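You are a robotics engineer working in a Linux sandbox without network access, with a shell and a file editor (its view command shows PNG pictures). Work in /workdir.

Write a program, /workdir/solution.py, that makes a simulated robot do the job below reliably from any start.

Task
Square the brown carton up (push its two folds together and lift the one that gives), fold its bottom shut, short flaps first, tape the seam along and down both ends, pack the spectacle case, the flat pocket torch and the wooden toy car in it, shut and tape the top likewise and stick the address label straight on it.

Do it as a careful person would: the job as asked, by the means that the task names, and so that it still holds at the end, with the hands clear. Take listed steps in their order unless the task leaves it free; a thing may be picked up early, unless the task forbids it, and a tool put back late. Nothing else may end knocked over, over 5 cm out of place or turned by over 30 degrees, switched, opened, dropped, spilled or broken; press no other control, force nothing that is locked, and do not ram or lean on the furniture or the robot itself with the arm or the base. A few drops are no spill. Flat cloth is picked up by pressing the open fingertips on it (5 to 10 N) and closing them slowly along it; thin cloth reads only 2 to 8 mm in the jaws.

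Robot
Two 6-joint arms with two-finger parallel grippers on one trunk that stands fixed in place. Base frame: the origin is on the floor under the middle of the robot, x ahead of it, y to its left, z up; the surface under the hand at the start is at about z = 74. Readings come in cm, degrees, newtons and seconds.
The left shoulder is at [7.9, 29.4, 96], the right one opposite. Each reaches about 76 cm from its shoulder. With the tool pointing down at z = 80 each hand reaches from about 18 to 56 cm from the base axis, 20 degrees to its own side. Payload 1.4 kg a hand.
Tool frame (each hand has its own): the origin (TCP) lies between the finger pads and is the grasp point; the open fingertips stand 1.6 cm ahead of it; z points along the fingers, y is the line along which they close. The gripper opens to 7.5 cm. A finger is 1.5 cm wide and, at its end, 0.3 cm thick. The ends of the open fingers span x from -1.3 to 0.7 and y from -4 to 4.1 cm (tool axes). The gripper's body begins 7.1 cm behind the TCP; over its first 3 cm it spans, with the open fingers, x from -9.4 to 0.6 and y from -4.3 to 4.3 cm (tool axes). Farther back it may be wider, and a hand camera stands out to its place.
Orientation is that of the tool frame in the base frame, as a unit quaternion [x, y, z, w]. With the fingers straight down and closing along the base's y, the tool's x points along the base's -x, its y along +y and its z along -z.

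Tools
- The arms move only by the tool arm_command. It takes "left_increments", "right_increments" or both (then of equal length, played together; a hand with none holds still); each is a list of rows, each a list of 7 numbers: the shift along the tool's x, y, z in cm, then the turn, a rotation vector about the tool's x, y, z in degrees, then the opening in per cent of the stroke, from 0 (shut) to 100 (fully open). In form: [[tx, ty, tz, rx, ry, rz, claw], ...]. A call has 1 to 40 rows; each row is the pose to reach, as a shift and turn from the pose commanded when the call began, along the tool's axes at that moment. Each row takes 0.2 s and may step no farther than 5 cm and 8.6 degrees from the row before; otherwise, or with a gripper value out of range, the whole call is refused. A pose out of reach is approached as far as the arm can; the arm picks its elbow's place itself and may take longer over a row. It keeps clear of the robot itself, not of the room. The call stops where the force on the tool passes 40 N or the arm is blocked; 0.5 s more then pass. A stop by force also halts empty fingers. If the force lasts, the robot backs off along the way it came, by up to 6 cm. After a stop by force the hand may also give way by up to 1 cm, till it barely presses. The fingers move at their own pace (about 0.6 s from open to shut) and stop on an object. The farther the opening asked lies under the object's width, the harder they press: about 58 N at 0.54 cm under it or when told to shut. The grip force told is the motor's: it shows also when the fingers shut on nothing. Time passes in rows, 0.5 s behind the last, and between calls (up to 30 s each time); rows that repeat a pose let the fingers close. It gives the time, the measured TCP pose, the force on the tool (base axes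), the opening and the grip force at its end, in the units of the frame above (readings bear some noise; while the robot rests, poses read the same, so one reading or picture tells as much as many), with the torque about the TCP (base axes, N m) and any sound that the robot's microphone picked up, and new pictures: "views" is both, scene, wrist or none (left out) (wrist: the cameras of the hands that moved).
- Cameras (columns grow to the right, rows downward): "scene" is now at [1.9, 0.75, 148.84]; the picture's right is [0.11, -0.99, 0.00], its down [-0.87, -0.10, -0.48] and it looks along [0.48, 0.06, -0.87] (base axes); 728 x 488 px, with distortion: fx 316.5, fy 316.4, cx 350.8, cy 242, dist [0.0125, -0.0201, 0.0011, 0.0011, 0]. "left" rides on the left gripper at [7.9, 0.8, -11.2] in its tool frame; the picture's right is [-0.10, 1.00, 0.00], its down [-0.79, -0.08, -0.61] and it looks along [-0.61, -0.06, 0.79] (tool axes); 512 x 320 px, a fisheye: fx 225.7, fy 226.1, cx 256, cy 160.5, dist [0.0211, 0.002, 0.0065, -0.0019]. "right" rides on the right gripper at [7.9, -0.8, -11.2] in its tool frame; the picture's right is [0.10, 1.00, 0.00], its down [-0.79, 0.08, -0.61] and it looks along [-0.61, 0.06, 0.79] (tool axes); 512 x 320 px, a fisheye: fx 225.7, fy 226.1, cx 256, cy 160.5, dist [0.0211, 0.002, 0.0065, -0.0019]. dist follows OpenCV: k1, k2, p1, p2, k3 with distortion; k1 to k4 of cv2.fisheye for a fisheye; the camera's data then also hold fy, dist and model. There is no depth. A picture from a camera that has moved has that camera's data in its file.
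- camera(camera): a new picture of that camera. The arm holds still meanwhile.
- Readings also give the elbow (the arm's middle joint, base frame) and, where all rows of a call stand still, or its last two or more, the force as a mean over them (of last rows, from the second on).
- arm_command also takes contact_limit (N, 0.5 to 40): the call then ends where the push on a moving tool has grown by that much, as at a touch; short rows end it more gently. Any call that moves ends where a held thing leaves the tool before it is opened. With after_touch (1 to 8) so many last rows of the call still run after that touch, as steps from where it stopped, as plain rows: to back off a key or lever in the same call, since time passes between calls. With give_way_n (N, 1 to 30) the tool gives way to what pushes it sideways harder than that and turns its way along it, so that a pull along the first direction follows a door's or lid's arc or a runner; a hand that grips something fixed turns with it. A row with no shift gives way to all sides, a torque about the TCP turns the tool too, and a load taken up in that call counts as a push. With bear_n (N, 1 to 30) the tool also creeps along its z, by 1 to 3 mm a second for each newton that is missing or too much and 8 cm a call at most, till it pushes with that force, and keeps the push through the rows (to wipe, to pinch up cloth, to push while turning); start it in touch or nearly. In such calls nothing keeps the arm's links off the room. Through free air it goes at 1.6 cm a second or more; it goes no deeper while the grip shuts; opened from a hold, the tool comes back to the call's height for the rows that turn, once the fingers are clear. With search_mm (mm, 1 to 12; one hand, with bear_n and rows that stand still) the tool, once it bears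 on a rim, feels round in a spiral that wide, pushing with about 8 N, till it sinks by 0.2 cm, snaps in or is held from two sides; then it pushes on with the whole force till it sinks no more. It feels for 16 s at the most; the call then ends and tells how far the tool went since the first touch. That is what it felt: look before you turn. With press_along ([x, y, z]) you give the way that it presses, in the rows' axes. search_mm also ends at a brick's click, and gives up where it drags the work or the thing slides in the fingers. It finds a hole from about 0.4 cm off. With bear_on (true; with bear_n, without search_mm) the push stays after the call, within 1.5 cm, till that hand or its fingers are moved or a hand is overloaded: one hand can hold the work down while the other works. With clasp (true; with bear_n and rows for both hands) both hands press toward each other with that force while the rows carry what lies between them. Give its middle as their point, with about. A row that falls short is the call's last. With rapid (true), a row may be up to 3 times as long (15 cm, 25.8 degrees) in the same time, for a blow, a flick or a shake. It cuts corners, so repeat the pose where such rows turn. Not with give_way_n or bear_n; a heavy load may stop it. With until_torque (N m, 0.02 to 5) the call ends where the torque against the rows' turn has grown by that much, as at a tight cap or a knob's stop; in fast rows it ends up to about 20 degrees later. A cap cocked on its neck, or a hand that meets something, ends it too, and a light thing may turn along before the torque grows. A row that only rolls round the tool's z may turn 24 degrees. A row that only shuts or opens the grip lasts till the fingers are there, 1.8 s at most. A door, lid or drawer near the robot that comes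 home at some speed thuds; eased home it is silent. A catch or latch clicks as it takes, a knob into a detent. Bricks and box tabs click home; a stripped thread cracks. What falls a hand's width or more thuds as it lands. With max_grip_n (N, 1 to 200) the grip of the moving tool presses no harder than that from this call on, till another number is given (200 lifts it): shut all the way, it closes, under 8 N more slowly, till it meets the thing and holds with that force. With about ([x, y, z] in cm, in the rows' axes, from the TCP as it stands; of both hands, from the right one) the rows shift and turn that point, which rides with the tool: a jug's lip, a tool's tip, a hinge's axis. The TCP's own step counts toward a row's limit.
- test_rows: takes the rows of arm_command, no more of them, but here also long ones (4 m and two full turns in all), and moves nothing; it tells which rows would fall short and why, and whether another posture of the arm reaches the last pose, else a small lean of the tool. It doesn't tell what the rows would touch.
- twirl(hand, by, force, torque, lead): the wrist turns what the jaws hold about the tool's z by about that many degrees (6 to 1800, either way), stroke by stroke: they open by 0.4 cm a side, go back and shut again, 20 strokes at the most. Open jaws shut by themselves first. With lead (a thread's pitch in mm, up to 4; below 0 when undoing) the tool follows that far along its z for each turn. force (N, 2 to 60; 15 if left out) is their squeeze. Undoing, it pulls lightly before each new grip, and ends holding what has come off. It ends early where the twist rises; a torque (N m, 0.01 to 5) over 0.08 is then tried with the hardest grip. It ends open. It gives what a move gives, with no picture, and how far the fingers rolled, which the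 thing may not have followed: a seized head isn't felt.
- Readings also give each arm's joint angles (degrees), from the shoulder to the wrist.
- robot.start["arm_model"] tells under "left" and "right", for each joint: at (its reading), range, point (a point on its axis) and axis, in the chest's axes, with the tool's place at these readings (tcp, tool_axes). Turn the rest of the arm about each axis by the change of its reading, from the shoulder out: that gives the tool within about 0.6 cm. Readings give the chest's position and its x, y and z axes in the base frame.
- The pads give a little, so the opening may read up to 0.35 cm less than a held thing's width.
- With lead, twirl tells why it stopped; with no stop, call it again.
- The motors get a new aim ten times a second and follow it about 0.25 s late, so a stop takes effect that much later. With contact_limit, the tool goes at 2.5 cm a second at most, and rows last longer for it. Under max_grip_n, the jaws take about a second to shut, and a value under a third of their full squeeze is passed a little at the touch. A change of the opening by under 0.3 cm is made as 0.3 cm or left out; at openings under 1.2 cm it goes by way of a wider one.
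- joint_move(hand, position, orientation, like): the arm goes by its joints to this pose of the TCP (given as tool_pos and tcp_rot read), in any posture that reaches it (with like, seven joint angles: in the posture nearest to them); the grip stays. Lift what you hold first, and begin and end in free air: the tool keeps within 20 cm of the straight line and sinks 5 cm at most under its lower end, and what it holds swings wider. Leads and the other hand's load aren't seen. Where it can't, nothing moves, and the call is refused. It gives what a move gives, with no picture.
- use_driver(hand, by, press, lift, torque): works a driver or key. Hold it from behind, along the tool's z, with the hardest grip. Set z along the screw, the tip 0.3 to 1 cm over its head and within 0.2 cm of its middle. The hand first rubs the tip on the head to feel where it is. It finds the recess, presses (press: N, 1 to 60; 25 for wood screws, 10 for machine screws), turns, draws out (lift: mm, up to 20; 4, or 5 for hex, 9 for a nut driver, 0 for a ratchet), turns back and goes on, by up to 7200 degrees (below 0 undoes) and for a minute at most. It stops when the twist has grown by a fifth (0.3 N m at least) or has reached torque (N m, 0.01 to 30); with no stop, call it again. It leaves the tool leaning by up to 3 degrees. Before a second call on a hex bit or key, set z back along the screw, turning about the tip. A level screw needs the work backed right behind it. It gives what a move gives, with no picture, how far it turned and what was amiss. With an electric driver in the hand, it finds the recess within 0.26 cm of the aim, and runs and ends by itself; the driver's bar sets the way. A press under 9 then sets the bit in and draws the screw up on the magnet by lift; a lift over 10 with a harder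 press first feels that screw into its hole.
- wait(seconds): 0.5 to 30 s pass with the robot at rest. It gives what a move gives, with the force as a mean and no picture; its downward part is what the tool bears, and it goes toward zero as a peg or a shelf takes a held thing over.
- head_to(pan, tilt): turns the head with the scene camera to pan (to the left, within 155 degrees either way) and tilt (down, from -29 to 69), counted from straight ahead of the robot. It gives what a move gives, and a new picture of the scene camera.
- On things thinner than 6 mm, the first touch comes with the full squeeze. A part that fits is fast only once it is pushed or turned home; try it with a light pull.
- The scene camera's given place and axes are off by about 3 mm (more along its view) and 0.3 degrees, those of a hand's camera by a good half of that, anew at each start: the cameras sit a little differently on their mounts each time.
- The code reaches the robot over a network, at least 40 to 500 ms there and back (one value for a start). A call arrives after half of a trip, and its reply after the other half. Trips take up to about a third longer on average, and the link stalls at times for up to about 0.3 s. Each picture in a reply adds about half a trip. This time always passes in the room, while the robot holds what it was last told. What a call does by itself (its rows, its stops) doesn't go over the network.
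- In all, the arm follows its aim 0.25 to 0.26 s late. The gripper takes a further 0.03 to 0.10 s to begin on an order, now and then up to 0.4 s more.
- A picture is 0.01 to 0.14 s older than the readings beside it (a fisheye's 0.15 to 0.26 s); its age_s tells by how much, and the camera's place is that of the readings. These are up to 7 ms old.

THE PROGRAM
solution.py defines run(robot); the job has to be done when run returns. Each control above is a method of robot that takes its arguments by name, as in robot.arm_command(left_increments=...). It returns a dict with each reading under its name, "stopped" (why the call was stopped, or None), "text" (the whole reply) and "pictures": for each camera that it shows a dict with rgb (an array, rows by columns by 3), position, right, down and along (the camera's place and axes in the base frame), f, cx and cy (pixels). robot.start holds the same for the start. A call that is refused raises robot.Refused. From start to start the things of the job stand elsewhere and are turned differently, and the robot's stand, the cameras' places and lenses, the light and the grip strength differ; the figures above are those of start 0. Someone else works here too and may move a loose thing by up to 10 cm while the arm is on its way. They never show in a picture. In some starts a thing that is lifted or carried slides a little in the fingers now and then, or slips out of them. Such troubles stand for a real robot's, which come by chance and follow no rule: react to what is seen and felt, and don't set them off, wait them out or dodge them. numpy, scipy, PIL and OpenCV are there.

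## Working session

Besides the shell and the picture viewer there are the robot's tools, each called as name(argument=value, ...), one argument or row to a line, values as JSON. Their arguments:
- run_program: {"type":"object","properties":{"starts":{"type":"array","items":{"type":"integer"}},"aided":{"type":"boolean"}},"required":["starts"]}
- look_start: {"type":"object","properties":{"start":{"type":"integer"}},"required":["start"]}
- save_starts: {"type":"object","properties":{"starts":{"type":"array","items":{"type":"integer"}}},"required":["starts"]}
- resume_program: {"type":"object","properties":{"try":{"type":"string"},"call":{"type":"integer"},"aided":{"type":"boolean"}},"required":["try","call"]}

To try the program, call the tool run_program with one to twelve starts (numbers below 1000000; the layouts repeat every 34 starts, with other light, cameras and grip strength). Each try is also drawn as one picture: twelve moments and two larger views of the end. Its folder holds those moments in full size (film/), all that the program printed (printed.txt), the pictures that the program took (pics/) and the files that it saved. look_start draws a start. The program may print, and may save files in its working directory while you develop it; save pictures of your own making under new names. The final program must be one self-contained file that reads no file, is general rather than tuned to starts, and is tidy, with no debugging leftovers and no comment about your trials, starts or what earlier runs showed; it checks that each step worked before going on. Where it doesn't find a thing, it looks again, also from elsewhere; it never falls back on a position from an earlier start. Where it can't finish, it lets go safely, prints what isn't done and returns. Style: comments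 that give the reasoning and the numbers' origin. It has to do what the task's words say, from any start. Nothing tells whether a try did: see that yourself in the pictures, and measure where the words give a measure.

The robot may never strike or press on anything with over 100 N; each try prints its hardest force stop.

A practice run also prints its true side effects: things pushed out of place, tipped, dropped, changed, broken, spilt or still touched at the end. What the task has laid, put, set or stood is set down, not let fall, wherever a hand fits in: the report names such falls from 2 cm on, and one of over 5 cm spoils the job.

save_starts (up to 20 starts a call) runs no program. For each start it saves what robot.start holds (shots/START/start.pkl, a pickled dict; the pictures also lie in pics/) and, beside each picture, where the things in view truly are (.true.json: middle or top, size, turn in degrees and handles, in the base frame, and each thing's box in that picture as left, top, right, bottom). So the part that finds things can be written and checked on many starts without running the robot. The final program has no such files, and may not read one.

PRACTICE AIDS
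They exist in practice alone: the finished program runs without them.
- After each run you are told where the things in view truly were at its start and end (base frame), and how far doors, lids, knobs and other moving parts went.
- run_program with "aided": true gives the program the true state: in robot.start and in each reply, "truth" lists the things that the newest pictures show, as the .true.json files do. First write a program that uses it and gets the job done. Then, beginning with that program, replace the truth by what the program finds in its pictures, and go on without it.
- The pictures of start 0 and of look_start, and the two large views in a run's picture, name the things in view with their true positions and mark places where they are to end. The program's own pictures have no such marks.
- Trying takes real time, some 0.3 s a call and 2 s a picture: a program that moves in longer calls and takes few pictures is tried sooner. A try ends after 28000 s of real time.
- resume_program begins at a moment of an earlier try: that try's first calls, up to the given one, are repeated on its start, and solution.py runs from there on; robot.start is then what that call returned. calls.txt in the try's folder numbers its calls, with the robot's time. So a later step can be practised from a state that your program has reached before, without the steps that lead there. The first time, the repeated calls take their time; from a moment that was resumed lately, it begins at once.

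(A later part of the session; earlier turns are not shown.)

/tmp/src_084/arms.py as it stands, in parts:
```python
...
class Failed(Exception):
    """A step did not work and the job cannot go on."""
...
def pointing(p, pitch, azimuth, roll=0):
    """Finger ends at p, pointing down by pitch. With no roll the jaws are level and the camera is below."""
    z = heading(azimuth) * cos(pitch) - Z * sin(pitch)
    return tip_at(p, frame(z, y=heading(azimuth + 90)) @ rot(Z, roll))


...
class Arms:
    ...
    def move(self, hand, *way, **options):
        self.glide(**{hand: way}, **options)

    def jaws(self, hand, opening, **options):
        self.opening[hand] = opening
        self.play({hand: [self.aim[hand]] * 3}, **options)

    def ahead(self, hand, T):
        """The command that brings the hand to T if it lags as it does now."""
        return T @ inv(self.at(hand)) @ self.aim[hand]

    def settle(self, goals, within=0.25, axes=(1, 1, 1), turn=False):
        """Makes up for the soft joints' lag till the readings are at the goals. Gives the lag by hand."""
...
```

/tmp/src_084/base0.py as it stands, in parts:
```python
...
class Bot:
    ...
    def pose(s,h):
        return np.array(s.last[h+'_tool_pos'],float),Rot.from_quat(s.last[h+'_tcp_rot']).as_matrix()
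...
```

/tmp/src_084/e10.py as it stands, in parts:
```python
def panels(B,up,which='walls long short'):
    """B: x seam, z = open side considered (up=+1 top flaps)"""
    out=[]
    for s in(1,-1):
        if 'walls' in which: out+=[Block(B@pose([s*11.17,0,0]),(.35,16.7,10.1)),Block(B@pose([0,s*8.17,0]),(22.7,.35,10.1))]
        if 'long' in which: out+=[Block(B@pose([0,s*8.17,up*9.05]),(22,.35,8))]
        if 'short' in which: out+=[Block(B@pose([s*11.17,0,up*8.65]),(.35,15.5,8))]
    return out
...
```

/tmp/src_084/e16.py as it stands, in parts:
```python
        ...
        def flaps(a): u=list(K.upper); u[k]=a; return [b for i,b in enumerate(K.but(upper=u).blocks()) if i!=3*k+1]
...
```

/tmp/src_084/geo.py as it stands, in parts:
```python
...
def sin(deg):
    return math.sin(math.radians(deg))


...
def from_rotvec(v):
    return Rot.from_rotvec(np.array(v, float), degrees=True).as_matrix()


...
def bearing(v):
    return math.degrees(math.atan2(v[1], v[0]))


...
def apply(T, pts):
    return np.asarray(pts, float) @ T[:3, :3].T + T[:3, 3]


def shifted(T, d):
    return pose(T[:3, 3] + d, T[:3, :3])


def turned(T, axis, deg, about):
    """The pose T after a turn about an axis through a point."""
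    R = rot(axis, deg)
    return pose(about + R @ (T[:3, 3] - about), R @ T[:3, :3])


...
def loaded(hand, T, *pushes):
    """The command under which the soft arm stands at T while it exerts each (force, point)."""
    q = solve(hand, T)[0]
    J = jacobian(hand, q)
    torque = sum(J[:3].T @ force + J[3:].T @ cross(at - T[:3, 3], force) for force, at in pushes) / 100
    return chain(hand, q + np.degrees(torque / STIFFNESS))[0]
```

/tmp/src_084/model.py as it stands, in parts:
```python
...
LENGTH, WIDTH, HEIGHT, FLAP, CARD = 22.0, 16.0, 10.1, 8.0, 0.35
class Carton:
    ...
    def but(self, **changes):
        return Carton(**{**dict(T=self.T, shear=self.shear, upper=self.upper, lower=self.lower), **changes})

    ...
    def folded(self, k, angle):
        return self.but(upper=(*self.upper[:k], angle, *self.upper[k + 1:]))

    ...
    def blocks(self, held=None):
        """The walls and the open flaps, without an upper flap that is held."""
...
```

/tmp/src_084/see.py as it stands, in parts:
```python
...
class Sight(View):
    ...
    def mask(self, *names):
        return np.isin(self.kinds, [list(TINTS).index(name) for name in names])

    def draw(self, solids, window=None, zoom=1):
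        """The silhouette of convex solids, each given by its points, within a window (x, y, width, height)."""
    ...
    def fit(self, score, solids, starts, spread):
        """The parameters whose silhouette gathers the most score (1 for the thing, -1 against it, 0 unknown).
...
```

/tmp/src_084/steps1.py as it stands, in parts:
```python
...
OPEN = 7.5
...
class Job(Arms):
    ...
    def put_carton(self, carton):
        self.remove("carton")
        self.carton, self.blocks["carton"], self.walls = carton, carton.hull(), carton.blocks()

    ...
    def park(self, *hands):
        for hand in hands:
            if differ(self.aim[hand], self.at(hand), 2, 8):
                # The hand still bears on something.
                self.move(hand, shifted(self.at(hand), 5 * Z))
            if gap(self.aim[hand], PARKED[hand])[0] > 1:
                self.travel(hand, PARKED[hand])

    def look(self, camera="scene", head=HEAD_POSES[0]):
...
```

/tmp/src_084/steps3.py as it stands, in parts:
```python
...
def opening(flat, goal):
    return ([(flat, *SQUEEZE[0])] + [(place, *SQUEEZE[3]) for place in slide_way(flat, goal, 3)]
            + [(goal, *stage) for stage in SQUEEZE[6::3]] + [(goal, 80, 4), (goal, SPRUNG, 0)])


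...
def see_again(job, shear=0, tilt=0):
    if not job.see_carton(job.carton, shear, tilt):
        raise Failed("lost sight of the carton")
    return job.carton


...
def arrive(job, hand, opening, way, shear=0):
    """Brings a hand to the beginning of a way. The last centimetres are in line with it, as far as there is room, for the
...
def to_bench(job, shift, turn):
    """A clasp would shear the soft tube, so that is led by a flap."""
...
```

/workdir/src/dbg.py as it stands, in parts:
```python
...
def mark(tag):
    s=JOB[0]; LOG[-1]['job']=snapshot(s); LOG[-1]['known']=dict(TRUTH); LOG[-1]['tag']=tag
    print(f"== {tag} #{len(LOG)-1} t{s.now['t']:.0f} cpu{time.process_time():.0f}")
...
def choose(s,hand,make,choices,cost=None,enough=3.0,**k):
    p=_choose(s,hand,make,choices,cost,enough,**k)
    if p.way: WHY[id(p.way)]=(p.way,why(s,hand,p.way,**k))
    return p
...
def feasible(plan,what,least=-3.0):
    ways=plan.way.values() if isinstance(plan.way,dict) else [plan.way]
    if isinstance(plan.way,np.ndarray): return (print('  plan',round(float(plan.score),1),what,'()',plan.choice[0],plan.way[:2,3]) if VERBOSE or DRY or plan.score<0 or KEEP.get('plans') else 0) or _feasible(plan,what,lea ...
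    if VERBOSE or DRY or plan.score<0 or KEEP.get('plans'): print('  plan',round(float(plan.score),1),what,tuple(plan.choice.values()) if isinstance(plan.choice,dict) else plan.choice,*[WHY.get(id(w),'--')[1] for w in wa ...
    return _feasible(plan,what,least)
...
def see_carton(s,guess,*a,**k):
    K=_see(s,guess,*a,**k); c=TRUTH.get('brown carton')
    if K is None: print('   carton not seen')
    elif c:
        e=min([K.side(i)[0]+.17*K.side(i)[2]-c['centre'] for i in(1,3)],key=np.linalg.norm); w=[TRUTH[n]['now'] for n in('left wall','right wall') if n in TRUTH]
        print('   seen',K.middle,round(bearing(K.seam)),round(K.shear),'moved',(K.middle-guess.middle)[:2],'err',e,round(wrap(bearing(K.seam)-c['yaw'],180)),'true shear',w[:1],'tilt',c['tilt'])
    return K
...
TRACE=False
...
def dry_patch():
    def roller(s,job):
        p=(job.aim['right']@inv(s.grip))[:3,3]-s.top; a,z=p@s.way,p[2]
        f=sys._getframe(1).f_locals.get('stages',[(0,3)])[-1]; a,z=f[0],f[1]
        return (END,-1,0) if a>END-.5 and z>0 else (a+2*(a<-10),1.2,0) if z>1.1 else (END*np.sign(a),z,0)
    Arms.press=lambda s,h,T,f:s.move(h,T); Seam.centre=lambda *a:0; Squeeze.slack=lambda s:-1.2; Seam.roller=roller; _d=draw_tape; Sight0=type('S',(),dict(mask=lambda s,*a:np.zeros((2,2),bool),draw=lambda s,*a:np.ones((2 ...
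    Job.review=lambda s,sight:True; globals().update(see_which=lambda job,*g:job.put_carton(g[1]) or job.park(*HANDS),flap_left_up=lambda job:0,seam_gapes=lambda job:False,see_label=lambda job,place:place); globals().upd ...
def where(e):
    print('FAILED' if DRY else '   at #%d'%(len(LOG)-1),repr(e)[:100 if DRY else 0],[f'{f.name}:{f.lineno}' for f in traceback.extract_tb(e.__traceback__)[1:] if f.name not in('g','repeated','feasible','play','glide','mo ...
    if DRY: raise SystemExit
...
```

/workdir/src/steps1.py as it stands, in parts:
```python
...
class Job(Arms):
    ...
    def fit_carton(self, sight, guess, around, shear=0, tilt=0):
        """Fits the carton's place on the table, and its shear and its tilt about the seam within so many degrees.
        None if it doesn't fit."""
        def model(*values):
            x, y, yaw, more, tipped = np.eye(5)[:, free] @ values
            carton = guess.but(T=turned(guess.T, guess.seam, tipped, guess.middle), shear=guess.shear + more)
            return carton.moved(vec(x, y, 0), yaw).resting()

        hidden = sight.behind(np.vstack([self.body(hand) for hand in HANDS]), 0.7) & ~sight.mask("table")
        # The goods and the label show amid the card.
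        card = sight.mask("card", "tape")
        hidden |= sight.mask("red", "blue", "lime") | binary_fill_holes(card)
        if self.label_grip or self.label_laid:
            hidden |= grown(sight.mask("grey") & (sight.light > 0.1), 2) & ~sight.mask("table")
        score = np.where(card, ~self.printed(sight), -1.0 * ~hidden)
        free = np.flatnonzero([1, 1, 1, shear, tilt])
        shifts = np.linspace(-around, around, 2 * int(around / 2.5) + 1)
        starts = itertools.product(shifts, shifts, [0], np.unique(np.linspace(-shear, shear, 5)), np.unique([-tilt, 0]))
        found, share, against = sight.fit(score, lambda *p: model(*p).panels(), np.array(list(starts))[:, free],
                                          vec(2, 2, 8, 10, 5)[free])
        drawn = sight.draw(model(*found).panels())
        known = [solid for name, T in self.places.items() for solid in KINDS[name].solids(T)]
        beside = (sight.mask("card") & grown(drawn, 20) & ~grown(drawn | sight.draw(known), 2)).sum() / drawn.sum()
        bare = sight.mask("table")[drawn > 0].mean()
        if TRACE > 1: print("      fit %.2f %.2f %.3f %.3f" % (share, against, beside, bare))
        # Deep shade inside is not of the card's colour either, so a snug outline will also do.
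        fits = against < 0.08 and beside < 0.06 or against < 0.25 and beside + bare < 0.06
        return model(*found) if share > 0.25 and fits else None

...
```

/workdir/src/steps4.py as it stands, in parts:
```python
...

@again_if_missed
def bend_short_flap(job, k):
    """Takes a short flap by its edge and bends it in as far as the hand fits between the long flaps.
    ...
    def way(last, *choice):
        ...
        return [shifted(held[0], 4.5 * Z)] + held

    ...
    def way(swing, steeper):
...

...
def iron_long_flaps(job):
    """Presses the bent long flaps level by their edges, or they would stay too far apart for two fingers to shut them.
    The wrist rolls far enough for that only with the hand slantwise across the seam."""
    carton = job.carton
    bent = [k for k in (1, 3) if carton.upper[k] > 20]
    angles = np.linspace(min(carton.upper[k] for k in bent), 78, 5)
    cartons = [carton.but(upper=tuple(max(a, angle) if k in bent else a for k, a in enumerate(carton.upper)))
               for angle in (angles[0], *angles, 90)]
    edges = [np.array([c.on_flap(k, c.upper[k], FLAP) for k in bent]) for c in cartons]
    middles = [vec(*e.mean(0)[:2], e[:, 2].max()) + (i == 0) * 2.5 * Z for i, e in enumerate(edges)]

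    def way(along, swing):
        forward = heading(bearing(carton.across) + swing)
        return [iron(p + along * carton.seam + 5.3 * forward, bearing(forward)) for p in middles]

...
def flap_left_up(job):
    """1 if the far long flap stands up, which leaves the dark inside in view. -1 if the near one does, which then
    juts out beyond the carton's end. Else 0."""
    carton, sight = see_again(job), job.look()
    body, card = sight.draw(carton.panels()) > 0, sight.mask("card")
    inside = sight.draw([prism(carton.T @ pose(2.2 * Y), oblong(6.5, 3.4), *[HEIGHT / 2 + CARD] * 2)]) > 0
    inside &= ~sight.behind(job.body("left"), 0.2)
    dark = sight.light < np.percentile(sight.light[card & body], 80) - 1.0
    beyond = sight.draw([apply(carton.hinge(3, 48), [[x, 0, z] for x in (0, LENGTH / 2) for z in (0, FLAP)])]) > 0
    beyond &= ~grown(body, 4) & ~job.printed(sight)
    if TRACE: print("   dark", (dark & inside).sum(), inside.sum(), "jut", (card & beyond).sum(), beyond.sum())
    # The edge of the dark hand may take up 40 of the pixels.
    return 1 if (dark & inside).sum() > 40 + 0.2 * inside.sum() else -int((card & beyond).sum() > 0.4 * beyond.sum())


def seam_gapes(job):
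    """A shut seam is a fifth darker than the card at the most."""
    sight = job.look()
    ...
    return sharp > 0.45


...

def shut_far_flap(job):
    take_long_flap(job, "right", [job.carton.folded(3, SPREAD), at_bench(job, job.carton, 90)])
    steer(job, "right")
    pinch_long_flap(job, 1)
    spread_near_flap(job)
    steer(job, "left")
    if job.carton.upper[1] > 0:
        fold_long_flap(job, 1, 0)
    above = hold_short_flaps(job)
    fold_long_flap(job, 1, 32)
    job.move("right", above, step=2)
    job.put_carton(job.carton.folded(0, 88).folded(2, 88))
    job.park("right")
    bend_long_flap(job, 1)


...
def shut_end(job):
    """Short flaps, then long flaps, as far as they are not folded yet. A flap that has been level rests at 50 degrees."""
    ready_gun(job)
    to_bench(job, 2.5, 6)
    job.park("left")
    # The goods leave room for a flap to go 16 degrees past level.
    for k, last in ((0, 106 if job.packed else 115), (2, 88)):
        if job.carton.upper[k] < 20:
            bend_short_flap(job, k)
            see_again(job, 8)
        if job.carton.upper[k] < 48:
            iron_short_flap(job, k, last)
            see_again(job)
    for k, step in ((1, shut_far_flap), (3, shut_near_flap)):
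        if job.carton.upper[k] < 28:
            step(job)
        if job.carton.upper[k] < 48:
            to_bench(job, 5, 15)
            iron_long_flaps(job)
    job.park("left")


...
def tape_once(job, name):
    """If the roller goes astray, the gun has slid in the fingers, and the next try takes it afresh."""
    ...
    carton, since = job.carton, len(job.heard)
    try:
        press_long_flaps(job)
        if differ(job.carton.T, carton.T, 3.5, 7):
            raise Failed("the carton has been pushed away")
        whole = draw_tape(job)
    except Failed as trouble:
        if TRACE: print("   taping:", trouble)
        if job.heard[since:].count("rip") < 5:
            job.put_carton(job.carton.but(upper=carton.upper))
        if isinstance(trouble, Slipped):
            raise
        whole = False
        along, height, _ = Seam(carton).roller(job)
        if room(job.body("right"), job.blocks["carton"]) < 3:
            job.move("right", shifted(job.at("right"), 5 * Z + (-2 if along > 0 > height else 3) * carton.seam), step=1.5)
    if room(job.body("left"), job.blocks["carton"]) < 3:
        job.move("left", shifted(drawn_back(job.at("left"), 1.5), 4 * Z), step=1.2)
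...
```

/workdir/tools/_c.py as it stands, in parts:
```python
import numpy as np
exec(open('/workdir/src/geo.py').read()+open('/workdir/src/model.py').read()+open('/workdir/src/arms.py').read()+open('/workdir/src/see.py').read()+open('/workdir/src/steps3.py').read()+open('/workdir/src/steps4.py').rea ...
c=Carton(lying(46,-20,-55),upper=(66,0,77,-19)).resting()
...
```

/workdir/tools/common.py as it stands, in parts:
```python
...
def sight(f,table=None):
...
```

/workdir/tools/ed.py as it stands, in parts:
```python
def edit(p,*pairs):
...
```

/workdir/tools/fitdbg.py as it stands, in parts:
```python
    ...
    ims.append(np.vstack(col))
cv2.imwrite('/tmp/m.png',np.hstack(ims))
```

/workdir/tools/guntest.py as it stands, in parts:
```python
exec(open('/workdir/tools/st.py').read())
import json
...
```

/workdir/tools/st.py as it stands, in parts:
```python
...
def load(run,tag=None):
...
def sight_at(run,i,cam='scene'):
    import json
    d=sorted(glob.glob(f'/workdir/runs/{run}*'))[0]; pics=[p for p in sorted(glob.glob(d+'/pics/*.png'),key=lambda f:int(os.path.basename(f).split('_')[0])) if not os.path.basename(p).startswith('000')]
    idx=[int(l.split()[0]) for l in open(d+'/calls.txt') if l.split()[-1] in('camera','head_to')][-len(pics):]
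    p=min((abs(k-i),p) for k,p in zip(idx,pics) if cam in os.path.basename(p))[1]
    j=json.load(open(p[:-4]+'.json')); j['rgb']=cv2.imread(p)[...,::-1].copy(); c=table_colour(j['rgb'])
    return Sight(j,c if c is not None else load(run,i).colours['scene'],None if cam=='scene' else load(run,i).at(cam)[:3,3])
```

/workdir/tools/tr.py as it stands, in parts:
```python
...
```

```bash
cd /workdir && grep -n "def arrive" -A62 src/steps3.py; grep -n "def see_again" -A22 src/steps*.py; cat src/steps7.py
```

```text
307:def arrive(job, hand, opening, way, shear=0):
308-    """Brings a hand to the beginning of a way. The last centimetres are in line with it, as far as there is room, for the
309-    fingers' wide sides hang lower than their ends."""
310-    job.opening[hand] = opening
311-    back = unit(way[0][:3, 3] - way[1][:3, 3])
312-    rate = partial(job.rate, hand, opening=opening, skip=["carton"], work=[job.walls], mates=[job.body(other(hand))])
313-    leads = [shifted(way[0], by * back) for by in (6, 4.5, 3, 1.5, 0)]
314-    job.travel(hand, next(T for T in leads if rate([T]) >= min(1.5, rate(leads[-1:]))))
315-    job.move(hand, way[0], step=2)
316-    if not still_there(job, shear):
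317-        raise Missed("the carton does not stay in place")
318-
319-
320-def grasp_flap(job, hand, opening, way, shear=0):
321-    """The way's second pose has the jaws round the flap. They shut halfway before they follow the rest of it."""
322-    arrive(job, hand, opening, way, shear)
323-    around, *rest = [job.ahead(hand, T) for T in way[1:]]
324-    job.move(hand, around, step=1.5)
325-    if rest:
326-        job.jaws(hand, opening / 2)
327-        job.move(hand, *rest, step=1.5)
328-    job.jaws(hand, 0)
329-    if not job.pinching(hand):
330-        job.jaws(hand, opening)
331-        job.move(hand, *way[-2::-1])
332-        before = job.carton
333-        moved = see_again(job, 15 * before.soft).T @ inv(before.T)
334-        job.missed = [moved @ T for T in job.missed + way[-1:]]
335-        raise Missed("cannot get hold of a flap")
336-    job.missed.clear()
337-
338-
339-def pinch(along, slant, flip, reach=5.8):
340-    """The hand on a flap, in the flap's frame. With a slant of 90 it comes along the crease."""
341-    return pose([along, 0, reach], frame(vec(sin(slant), 0, -cos(slant)), y=flip * Y))
342-
343-
344-def at_bench(job, carton, shear):
345-    """The carton on the bench. However it is sheared, its far wall is in the same place."""
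346-    carton = carton.but(T=job.bench, shear=shear)
347-    return carton.moved((job.bench[:3, 1] - carton.across) * WIDTH / 2).resting()
348-
349-
350-def carton_way(job, start, skip=()):
351-    """Poses of the carton from lying to standing on the bench, on the way that keeps farthest from other things."""
352-    goal = at_bench(job, start, start.shear)
353-    yaw = wrap(bearing(goal.seam) - bearing(start.seam))
354-    upright = pose(start.middle, goal.moved(yaw=-yaw).T[:3, :3])
355-
356-    def way(lift, late_shift, late_turn):
357-        found = []
358-        for t in np.linspace(0, 1, 9):
359-            carton = start.but(T=blend(start.T, upright, min(1, 1.15 * t)))
360-            carton = carton.moved((goal.middle - start.middle) * t ** late_shift, yaw * t ** late_turn)
361-            found.append(carton.resting(lift * min(1, 5 * t, 4 * (1 - t))))
362-        return found
363-
364-    best = (-99, None)
365-    for choice in itertools.product((3, 5.5), (0.6, 1, 2), (0.6, 1, 2)):
366-        cartons = way(*choice)
367-        free = room(np.vstack([filled(c.blocks()) for c in cartons[1:-1]]), job.others("carton", *skip) + TRUNK)
368-        best = max(best, (free, cartons), key=lambda entry: entry[0])
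369-        if free > 1.5:
src/steps3.py:284:def see_again(job, shear=0, tilt=0):
src/steps3.py-285-    if not job.see_carton(job.carton, shear, tilt):
src/steps3.py-286-        raise Failed("lost sight of the carton")
src/steps3.py-287-    return job.carton
src/steps3.py-288-
src/steps3.py-289-
src/steps3.py-290-def still_there(job, shear=0):
src/steps3.py-291-    before = job.carton
src/steps3.py-292-    return not differ(see_again(job, shear).T, before.T, 1.5, 5)
src/steps3.py-293-
src/steps3.py-294-
src/steps3.py-295-def again_if_missed(step):
src/steps3.py-296-    """Repeats a step if the carton turns out to be elsewhere before the hand has done anything to it."""
src/steps3.py-297-    def repeated(job, *args):
src/steps3.py-298-        for _ in range(4):
src/steps3.py-299-            try:
src/steps3.py-300-                return step(job, *args)
src/steps3.py-301-            except Missed:
src/steps3.py-302-                pass
src/steps3.py-303-        return step(job, *args)
src/steps3.py-304-    return repeated
src/steps3.py-305-
src/steps3.py-306-


# ---------------------------------------------------------------- the job
def survey(job):
    job.search(*KINDS)
    job.bench = choose_bench(job)


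def form_carton(job):
    if "carton" in job.places:
        square_up(job)
    job.park("right")
    stand_up(job)
    set_square(job)


def drop_flap(job, hand):
    """Opens a pinch on a flap, which springs back halfway. A finger may be under it, so the jaws open only a little."""
    carton = job.carton
    if carton and carton.upper:
        k = min(range(4), key=lambda k: math.dist(job.tip(hand), carton.on_flap(k, carton.upper[k], FLAP / 2)))
        job.carton = carton.folded(k, carton.upper[k] / 2)
    job.jaws(hand, 2.0)


def free_hands(job):
    """Lets go of the carton, takes the hands away and lays down what they hold. A label stays in the fingers."""
    for hand in HANDS:
        with contextlib.suppress(Stopped):
            if hand in job.held:
                job.move(hand, shifted(job.at(hand), 3 * Z), step=1.2)
            elif job.pinching(hand):
                drop_flap(job, hand)
    for hand in sorted(HANDS, key=lambda h: h in job.held):
        if room(job.body(hand), job.others()) < 0:
            job.back_off(hand)
        if hand in job.held and job.width(hand) > 1.2:
            set_down(job, hand)
        elif hand in job.held:
            let_go(job, hand)
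        job.park(hand)


def take_stock(job):
    """Looks again for all that can have moved."""
    job.reserve()
    if "carton" in job.places:
        has_opened(job)
    elif job.carton.lower is None and job.carton.upper is not None and not job.packed and max(job.carton.upper) < 20:
        upright = at_bench(job, job.carton, 90)
        upright = upright.moved((job.carton.middle - upright.middle) * (1, 1, 0), bearing(job.carton.seam) - bearing(upright.seam))
        see_which(job, upright, upright.but(T=turned(upright.T, upright.seam, 90, upright.middle)).resting())
    else:
        see_again(job, 20 * job.carton.soft)
    job.search(*[name for name in LOOSE if name not in job.packed])


STEPS = [("find the things", survey), ("square the carton up", form_carton),
         ("fold the bottom shut", shut_end), ("tape the bottom", tape_seam),
         ("turn the carton over", turn_over), ("pack the goods", pack),
         ("fold the top shut", shut_end), ("tape the top", tape_seam),
         ("stick the label on", stick_label)]


def attempt(job, step, tries=4):
    """A step goes on from the state that it finds. So after any trouble it is begun again, with free hands and a new look."""
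    for again in range(tries):
        try:
            if again and job.bench is not None:
                free_hands(job)
                take_stock(job)
            step(job)
            return True
        except Exception as trouble:
            print("Trouble:", trouble)
            if TRACE: where(trouble)
    return False


def do_job(job):
    undone = [what for what, _ in itertools.dropwhile(lambda entry: attempt(job, entry[1]), STEPS)]
    attempt(job, free_hands)
    if job.gun_home is not None and not attempt(job, return_gun):
        undone.append("lay the tape gun back")
    attempt(job, free_hands)
    print("Not done: " + "; ".join(undone) if undone else "The carton is packed, taped and labelled.")
```

```bash
cd /workdir && cat > /tmp/t2.py <<'E'
exec(open('/workdir/tools/st.py').read())
import time
def flaps_ahead(job, sight):
    carton, tip = job.carton, job.tip("left")
    def seen(aside, up, yaw, roll, far, near):
        T = turned(turned(carton.T, Z, yaw, tip), carton.seam, roll, tip)
        return carton.but(T=shifted(T, aside * carton.across + up * Z), upper=(88, far, 88, near))
    score = sight.mask("card") * 1.0 - (~sight.mask("card") & (sight.light > -1.2))
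    starts = [(aside, up, 0, 0, 52, 52) for aside in range(-3, 4) for up in (-1, 0, 1)]
    found, share, against = sight.fit(score, lambda *p: seen(*p).panels(), starts, (1.5, 1, 4, 3, 8, 8))
    return found, share, against, seen(*found), score
out=[]
for run,i in [a.split(':') for a in sys.argv[1:]]:
    i=int(i); job=load(run,i); s=sight_at(run,i,'left'); t=time.time()
    f,sh,ag,c,score=flaps_ahead(job,s); print(run,i,f,'%.2f %.2f'%(sh,ag),'t%.1f'%(time.time()-t))
    im=s.rgb[...,::-1].copy(); d=s.draw(c.panels()); cs,_=cv2.findContours(d,cv2.RETR_LIST,cv2.CHAIN_APPROX_NONE); cv2.drawContours(im,cs,-1,(0,0,255),1)
    sc=np.repeat(((score+1)*127).astype(np.uint8)[...,None],3,2); cv2.drawContours(sc,cs,-1,(0,0,255),1)
    out.append(np.vstack([im[:190],sc[:190]]))
while len(out)%3: out.append(out[0]*0)
cv2.imwrite('/tmp/m.png',np.vstack([np.hstack(out[k:k+3]) for k in range(0,len(out),3)]))
E
cat runs/085_start150/offset; ./py /tmp/t2.py 085_start150:113 085_start150:130 085_start150:146; grep -n "camera" runs/085_start150/calls.txt | tail -5; head -3 runs/085_start150/calls.txt
```

```text
085_start150 113 [ 2.6 -1.6 -9.7  5.9 51.1 64.5] 0.86 0.04 t0.2
085_start150 130 [  1.1  -0.9 -20.5   2.2  75.5  45.7] 0.89 0.01 t0.2
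085_start150 146 [ -2.   -0.9 -22.1   2.6  78.7  46.9] 0.88 0.01 t0.2
268:268 547.7 s camera
269:269 548.1 s camera
270:270 548.2 s camera
271:271 548.4 s camera
272:272 548.6 s camera
1 3.0 s arm_command
2 6.8 s arm_command
3 8.2 s head_tocat: runs/085_start150/offset: No such file or directory
```

View /tmp/m.png

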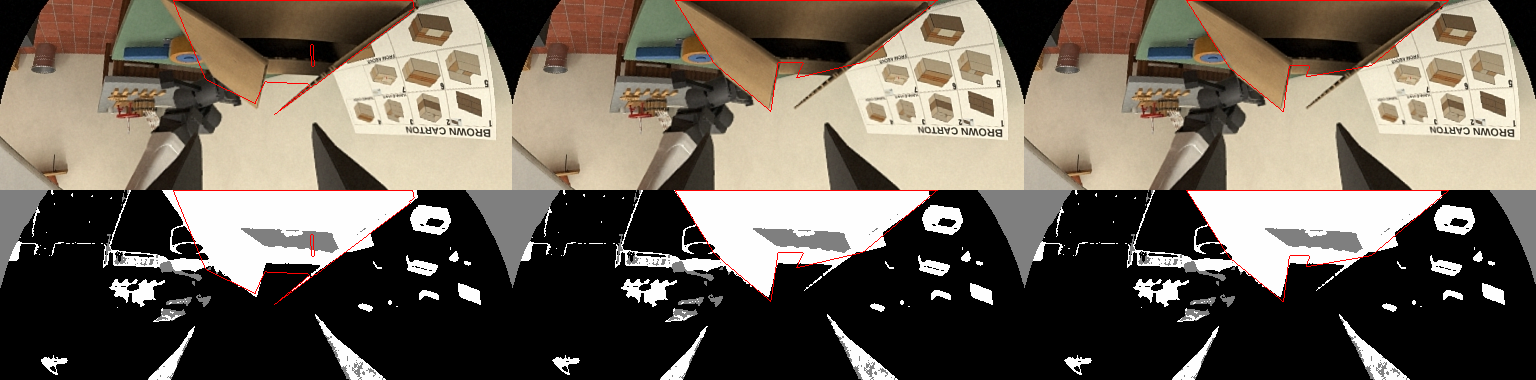

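```bash
cd /workdir && echo 119 > runs/085_start150/offset && python3 - <<'E'
s=open('/workdir/tools/st.py').read()
s=s.replace("    p=min((abs(k-i),p)","    if os.path.exists(d+'/offset'): idx=[k-int(open(d+'/offset').read()) for k in idx]\n    p=min((abs(k-i),p)")
open('/workdir/tools/st.py','w').write(s)
s=open('/tmp/t2.py').read()
s=s[:s.index('def flaps_ahead')]+'''def flaps_ahead(job, sight):
    carton, tip = job.carton, job.tip("left")
    def seen(along, aside, up, *turn):
        T = pose(tip, from_rotvec(turn)) @ shifted(carton.T, along * carton.seam + aside * carton.across + up * Z - tip)
        return carton.but(T=T, upper=(88, 52, 88, 52))
    score = sight.mask("card") * 1.0 - (~sight.mask("card") & (sight.light > -1.2))
    starts = [(0, aside, up, 0, 0, 0) for aside in range(-3, 4) for up in (-1, 0, 1)]
    found, share, against = sight.fit(score, lambda *p: seen(*p).panels(), starts, (0.5, 1.5, 0.7, 2, 2, 3))
    c=seen(*found); print('   off %.2f'%((c.middle+5.4*c.axis-tip)@c.across))
    return found, share, against, c, score
'''+s[s.index('out=[]'):]
open('/tmp/t2.py','w').write(s)
E
./py /tmp/t2.py 085_start150:113 085_start150:130 085_start150:146
```

```text
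   off 2.59
085_start150 113 [-0.2  2.8 -1.4  5.8  0.6 -6.3] 0.89 0.01 t0.2
   off 2.95
085_start150 130 [ 0.4  3.1 -1.2  3.6 -0.7 -4. ] 0.79 0.09 t0.3
   off 1.22
085_start150 146 [-0.1  2.2 -1.6  7.6  1.6 -6.1] 0.79 0.06 t0.3
```

View /tmp/m.png

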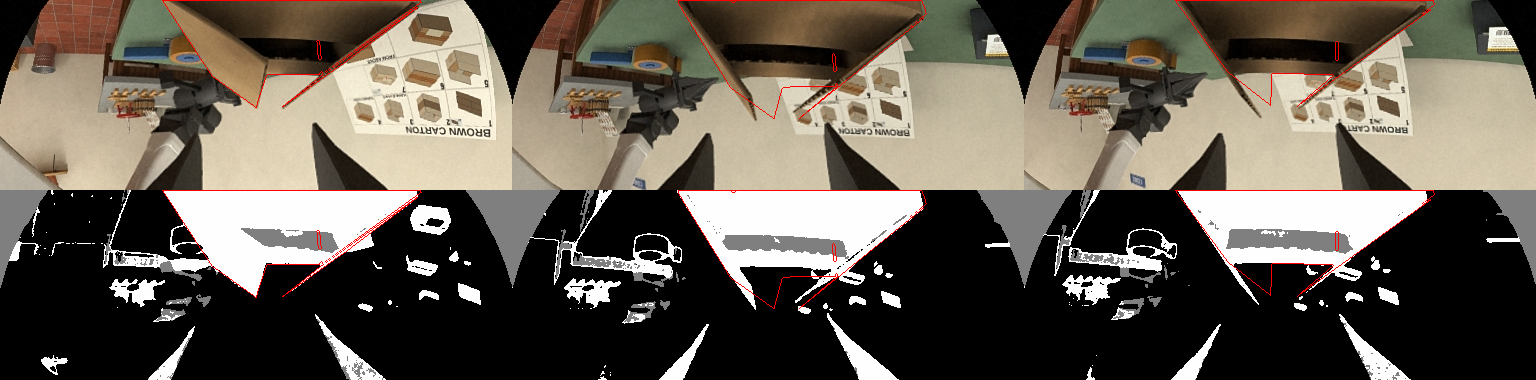

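```bash
cd /workdir && python3 - <<'E'
s=open('/tmp/t2.py').read()
s=s[:s.index('def flaps_ahead')]+'''def flaps_ahead(job, sight):
    carton, tip = job.carton, job.tip("left")
    def seen(far, near, aside, up, *turn):
        T = pose(tip, from_rotvec(turn)) @ shifted(carton.T, aside * carton.across + up * Z - tip)
        return carton.but(T=T, upper=(88, far, 88, near))
    score = sight.mask("card") * 1.0 - (~sight.mask("card") & (sight.light > -1.2))
    starts = [(52, 52, aside, up, 0, 0, 0) for aside in range(-3, 4) for up in (-1, 0, 1)]
    found = sight.fit(score, lambda *p: seen(*p).panels(), starts, (3, 3, 1.5, 0.7, 2, 2, 3))[0]
    starts = [(far, near, *found[2:]) for far in (52, 40, 28) for near in (52, 40, 28)]
    found, share, against = sight.fit(score, lambda *p: seen(*p).panels(), starts, (6, 6, 1, 0.7, 2, 2, 3))
    c=seen(*found); print('   off %.2f'%((c.middle+5.4*c.axis-tip)@c.across))
    return found, share, against, c, score
'''+s[s.index('out=[]'):]
open('/tmp/t2.py','w').write(s)
E
./py /tmp/t2.py 085_start150:113 085_start150:130 085_start150:146;  ./py tools/tr.py 085_start150 128 152
```

```text
   off 2.72
085_start150 113 [52.5 49.3  3.  -1.4  5.9  1.1 -5.7] 0.89 0.00 t0.5
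   off 2.80
085_start150 130 [50.1 34.6  2.9 -1.5  5.7  2.  -5.8] 0.86 0.01 t0.6
   off 0.72
085_start150 146 [48.9 36.8  1.7 -1.8  9.1  0.1 -5.4] 0.83 0.01 t0.7
129 [36.3, -15.1, 87.1] -35.0 90 walls 89 91 89 bot 86 88 36 50 top -1 - 0 1 
130 [36.3, -15.1, 87.1] -35.0 90 walls 89 91 89 bot 86 88 36 50 top -1 - 0 1 hover
132 [38.1, -13.0, 87.1] -36.0 90 walls 90 90 90 bot 87 87 35 50 top -1 - 0 1 
134 [38.3, -12.7, 87.2] -36.0 90 walls 90 90 90 bot 88 87 36 50 top -1 0 -2 - 
135 [38.3, -12.7, 87.2] -36.0 90 walls 90 90 90 bot 88 87 36 50 top -1 0 -2 - 
136 [38.9, -12.4, 87.1] -38.0 90 walls 90 90 90 bot 88 87 27 50 top -1 0 -1 - 
139 [39.4, -13.9, 87.1] -33.0 90 walls 91 89 91 bot 88 86 34 50 top -1 - -1 1 
142 [39.4, -13.9, 87.1] -33.0 90 walls 91 89 91 bot 88 86 34 50 top -1 - -1 1 
145 [39.4, -13.9, 87.1] -33.0 90 walls 91 89 91 bot 88 86 34 50 top -1 - -1 1 
146 [39.4, -13.9, 87.1] -33.0 90 walls 91 89 91 bot 88 86 34 50 top -1 - -1 1 hover
149 [39.4, -14.1, 87.1] -33.0 90 walls 91 89 91 bot 90 90 85 90 top -1 - 0 0 
150 [39.4, -14.1, 87.1] -33.0 90 walls 91 89 91 bot 90 90 85 90 top -1 - 0 0 
151 [39.4, -14.1, 87.1] -33.0 90 walls 91 89 91 bot 90 90 85 90 top -1 - 0 0 
152 [39.4, -14.1, 87.1] -33.0 90 walls 91 89 91 bot 90 90 85 90 top -1 - 0 0 press_long_flaps
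```

View /tmp/m.png

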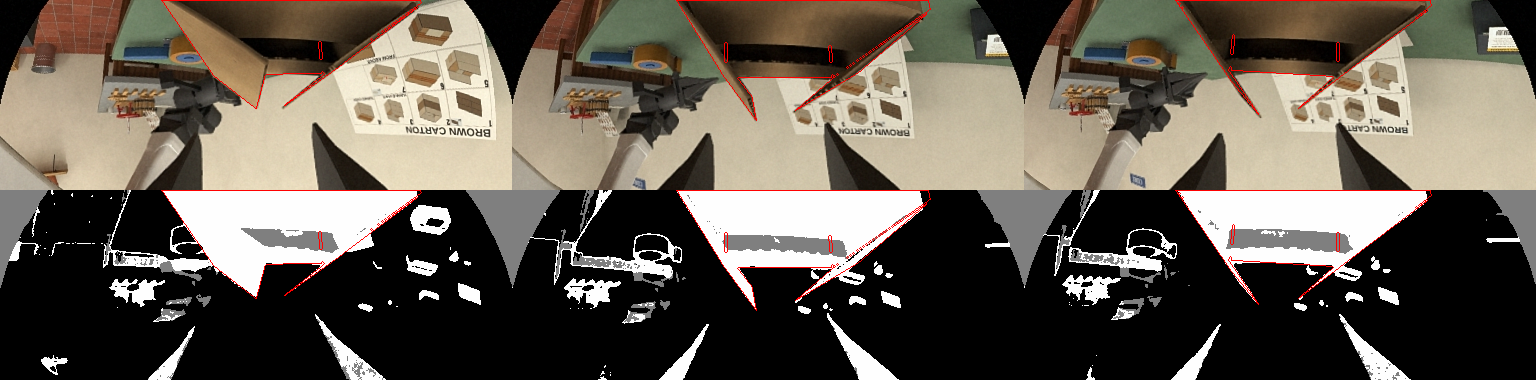

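```bash
cd /workdir && python3 - <<'E'
exec(open('/workdir/tools/ed.py').read())
s=open('src/steps4.py').read()
a=s.index('@again_if_missed\ndef press_long_flaps'); b=s.index('def shut_far_flap')
s=s[:a]+'''def flaps_ahead(job):
    """The carton with its long flaps' angles, as the left hand's camera sees it along the seam.

    The fingers may be nearly 3 cm and 8 degrees from their reading. That camera shares their error, which the head cannot.
    """
    sight, carton, tip = job.look("left"), job.carton, job.tip("left")
    score = np.where(sight.mask("card"), 1, -1.0 * (sight.light > -1.2))

    def seen(far, near, aside, up, *turn):
        T = pose(tip, from_rotvec(turn)) @ shifted(carton.T, aside * carton.across + up * Z - tip)
        return carton.but(T=T, upper=(88, far, 88, near))

    def fit(starts, loose):
        return sight.fit(score, lambda *p: seen(*p).panels(), starts, (loose, loose, 1.2, 0.7, 2, 2, 3))

    found = fit([(a, a, aside, up, 0, 0, 0) for a in (52, 88) for aside in range(-3, 4) for up in (-1, 0, 1)], 3)[0]
    found, share, against = fit([(*pair, *found[2:]) for pair in itertools.product((28, 40, 52, 70, 88), repeat=2)], 6)
    if TRACE: print("   ahead", len(LOG) - 1, found, "%.2f %.2f" % (share, against))
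    return seen(*found) if share > 0.6 and against < 0.1 else carton.but(upper=carton.upper or (90,) * 4)


@again_if_missed
def press_long_flaps(job):
    """Presses the long flaps down with a finger on each, near their left ends, and stays there."""
    for _ in range(3):
        carton = job.carton
        shut = carton.but(upper=None)
        spot = carton.middle + (HEIGHT / 2 + CARD) * Z - 7 * carton.seam
        plan = feasible(job.choose("left", lambda pitch: [pointing(spot + up * Z, pitch, bearing(carton.seam)) for up in (7.5, 0)],
                                   [(25, 35, 45, 55)], cost=lambda pitch: 0.02 * abs(pitch - 38), opening=OPEN, skip=["carton"],
                                   work=[carton.blocks(), shut.blocks()]), "press the long flaps")
        arrive(job, "left", OPEN, plan.way)
        job.settle({"left": plan.way[0]}, turn=True)
        seen = flaps_ahead(job)
        if TRACE: mark("hover")
        if min(seen.upper) < 33:
            # So steep a flap would pass the push on to the carton.
            job.put_carton(carton.but(upper=tuple(max(angle, 22) for angle in seen.upper)))
            raise Failed("a long flap has opened again")
        top = apply(seen.T, [-7, 0, HEIGHT / 2 + CARD])
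        aside = FLAP / 2 * (sin(seen.upper[3]) - sin(seen.upper[1])) * carton.across
        high, low = (job.ahead("left", shifted(T, top + aside - spot)) for T in plan.way)
        job.move("left", high, hold=1)
        job.move("left", low, loaded("left", low, (-16 * Z, top)), step=1, hold=2)
        # Nearer to the seam the fingers have more lever on the flaps.
        job.opening["left"] = 3.5
        job.move("left", loaded("left", shifted(low, -aside), (-14 * Z, top)), hold=4)
        job.put_carton(shut)
        if TRACE: print("   over the top %.1f" % (job.tip("left")[2] - top[2]))
        if min(seen.upper) > 75 or not flap_left_up(job) and job.tip("left")[2] < top[2] + 2 and not seam_gapes(job):
            return
        # A finger that has gone between the flaps must not hook them.
        job.jaws("left", 2.2)
        job.move("left", low, high, step=1.5)
        job.put_carton(job.carton.but(upper=seen.upper))
        see_again(job)
    raise Failed("the long flaps do not go down")


'''+s[b:]
open('src/steps4.py','w').write(s)
edit('steps4.py','''    """1 if the far long flap stands up, which leaves the dark inside in view. -1 if the near one does, which then
    juts out beyond the carton's end. Else 0."""''','''    """If the far long flap stands up, the dark inside is in view. If the near one does, it juts out beyond the carton's end."""''',
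'''    return 1 if (dark & inside).sum() > 40 + 0.2 * inside.sum() else -int((card & beyond).sum() > 0.4 * beyond.sum())''',
'''    return (dark & inside).sum() > 40 + 0.2 * inside.sum() or (card & beyond).sum() > 0.4 * beyond.sum()''',
'''        if job.carton.upper[k] < 48:
            to_bench(job, 5, 15)
            iron_long_flaps(job)
    job.park("left")
''','''        if job.carton.upper[k] < 48:
            iron_long_flaps(job)
''',
'''    The wrist rolls far enough for that only with the hand slantwise across the seam."""
    carton = job.carton
''','''    The wrist rolls far enough for that only with the hand slantwise across the seam."""
    to_bench(job, 5, 15)
    job.park("left")
    carton = job.carton
''',
'''        if job.heard[since:].count("rip") < 5:
''','''        if job.carton.upper is None and job.heard[since:].count("rip") < 5:
''',
'''    for _ in range(4):
        whole = tape_once(job, "tape gun")
''','''    for _ in range(4):
        if job.carton.upper and min(job.carton.upper) < 40:
            iron_long_flaps(job)
        whole = tape_once(job, "tape gun")
''')
edit('steps7.py','''    else:
        see_again(job, 20 * job.carton.soft)
''','''    elif job.carton.upper and job.carton.upper[3] > 20:
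        # A hand may have hooked one of the long flaps open.
        if not any(job.see_carton(guess) for guess in (job.carton, job.carton.folded(3, 25), job.carton.folded(1, 25))):
            raise Failed("lost sight of the carton")
    else:
        see_again(job, 20 * job.carton.soft)
''')
edit('dbg.py','flap_left_up=lambda job:0,','flap_left_up=lambda job:0,flaps_ahead=lambda job:job.carton,')
E
grep -n "def to_bench" -A14 src/steps3.py; grep -n "def slide_to" -A50 src/steps3.py; grep -n "def ready_gun" -A25 src/steps*.py; grep -n "upper\[[02]\]\|folded([02]" src/steps4.py
```

```text
577:def to_bench(job, shift, turn):
578-    """A clasp would shear the soft tube, so that is led by a flap."""
579-    if not job.carton.soft:
580-        slide_to(job, job.bench, shift, turn)
581-    elif abs(job.carton.shear - 90) > 12:
582-        set_square(job)
583-    elif differ(job.carton.T, at_bench(job, job.carton, 90).T, shift + 1, turn + 3):
584-        take_long_flap(job, "left", [at_bench(job, job.carton, job.carton.shear)])
585-        steer(job, "left")
586-        off_flap(job, "left", 1)
587-        job.park("left")
588-        see_again(job, 8)
589-
590-
591-def set_square(job):
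555:def slide_to(job, place, shift, turn):
556-    """Slides the carton between two finger ends, unless it is within so many centimetres and degrees of the place.
557-
558-    Where the hands cannot go all the way, a part of it brings the carton to where they can. It lines up with where the
559-    finger ends truly are, so a further try aims off by as much as the last one missed.
560-    """
561-    goal = aim = job.carton.but(T=place).resting()
562-    for _ in range(5):
563-        if not differ(job.carton.T, goal.T, shift, turn):
564-            return
565-        for share in (1, 0.6, 0.3):
566-            plan = slide_plan(job, aim.but(T=blend(job.carton.T, aim.T, share)))
567-            if plan.score > -1.5:
568-                break
569-        else:
570-            return
571-        if carry_clasped(job, plan.way, 9):
572-            job.put_carton(goal.but(T=blend(job.carton.T, goal.T, share)))
573-            missed = wrap(bearing(job.carton.seam) - bearing(see_again(job).seam))
574-            aim = aim.moved(yaw=np.clip(missed, -8, 8) * (share == 1))
575-
576-
577-def to_bench(job, shift, turn):
578-    """A clasp would shear the soft tube, so that is led by a flap."""
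579-    if not job.carton.soft:
580-        slide_to(job, job.bench, shift, turn)
581-    elif abs(job.carton.shear - 90) > 12:
582-        set_square(job)
583-    elif differ(job.carton.T, at_bench(job, job.carton, 90).T, shift + 1, turn + 3):
584-        take_long_flap(job, "left", [at_bench(job, job.carton, job.carton.shear)])
585-        steer(job, "left")
586-        off_flap(job, "left", 1)
587-        job.park("left")
588-        see_again(job, 8)
589-
590-
591-def set_square(job):
592-    """Shears the tube to square by its two long flaps: as far past it as it goes first, since the creases keep only two
593-    thirds of a bend."""
594-    if not job.pinching("left"):
595-        carton = see_again(job, 20)
596-        take_long_flap(job, "left", [at_bench(job, carton, shear) for shear in (carton.shear, 90, 133)])
597-    steer(job, "left", 25, TIPPED)
598-    carton = see_again(job, 10)
599-
600-    def stages(*shears):
601-        return [at_bench(job, carton, shear).moved(0.6 * Z - 5 * max(0, -cos(shear)) * job.bench[:3, 0]) for shear in shears]
602-
603-    take_long_flap(job, "right", stages(carton.shear, 90, 133))
604-    lead_by_flaps(job, stages(*np.linspace(carton.shear, 133, 9)))
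605-    job.call("wait", seconds=10)
src/steps2.py:229:def ready_gun(job):
src/steps2.py-230-    """Moves the gun out of the way and within reach of the taping grip, unless it lies so."""
src/steps2.py-231-    gun = job.places["tape gun"]
src/steps2.py-232-    if out_of_the_way(job, "tape gun", gun) < 0 or room_for_taping_grip(job, gun) < 0.6:
src/steps2.py-233-        spot = gun_at(*feasible(gun_ready(job), "lay the tape gun ready").choice)
src/steps2.py-234-        move_gun(job, "tape gun", [spot])
src/steps2.py-235-
src/steps2.py-236-
src/steps2.py-237-def make_room(job):
src/steps2.py-238-    """Moves aside the loose things that are in the way. Tells whether there were any."""
src/steps2.py-239-    names = [name for name in LOOSE if name in job.places and out_of_the_way(job, name, job.places[name]) < 0]
src/steps2.py-240-    for name in sorted(names, key=lambda n: -job.places[n][1, 3]):
src/steps2.py-241-        if name in GOODS:
src/steps2.py-242-            move_good(job, name, lambda place: out_of_the_way(job, name, place) > 2.5)
src/steps2.py-243-        else:
src/steps2.py-244-            ready_gun(job)
src/steps2.py-245-    return bool(names)
src/steps2.py-246-
src/steps2.py-247-
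src/steps2.py-248-def return_gun(job):
src/steps2.py-249-    """Lays the gun back where it was, or as near to that as the hand reaches."""
src/steps2.py-250-    home, middle = job.gun_home, apply(job.gun_home, GUN_MIDDLE)
src/steps2.py-251-    nearer = -outward("right", pose(middle))
src/steps2.py-252-    for tries, leeway in enumerate((2, 3.2, 3.6, 4.2)):
src/steps2.py-253-        job.search("tape gun")
src/steps2.py-254-        if not differ(job.places["tape gun"] @ pose(GUN_MIDDLE), home @ pose(GUN_MIDDLE), leeway, 5.5 * leeway):
74:    shut = carton.folded(0, 90).folded(2, 90)
117:    work = [carton.blocks()] + [carton.folded(0, 120).folded(2, 120).folded(1, a).blocks() for a in (0, 0, 20)]
265:    job.put_carton(job.carton.folded(0, 88).folded(2, 88))
```

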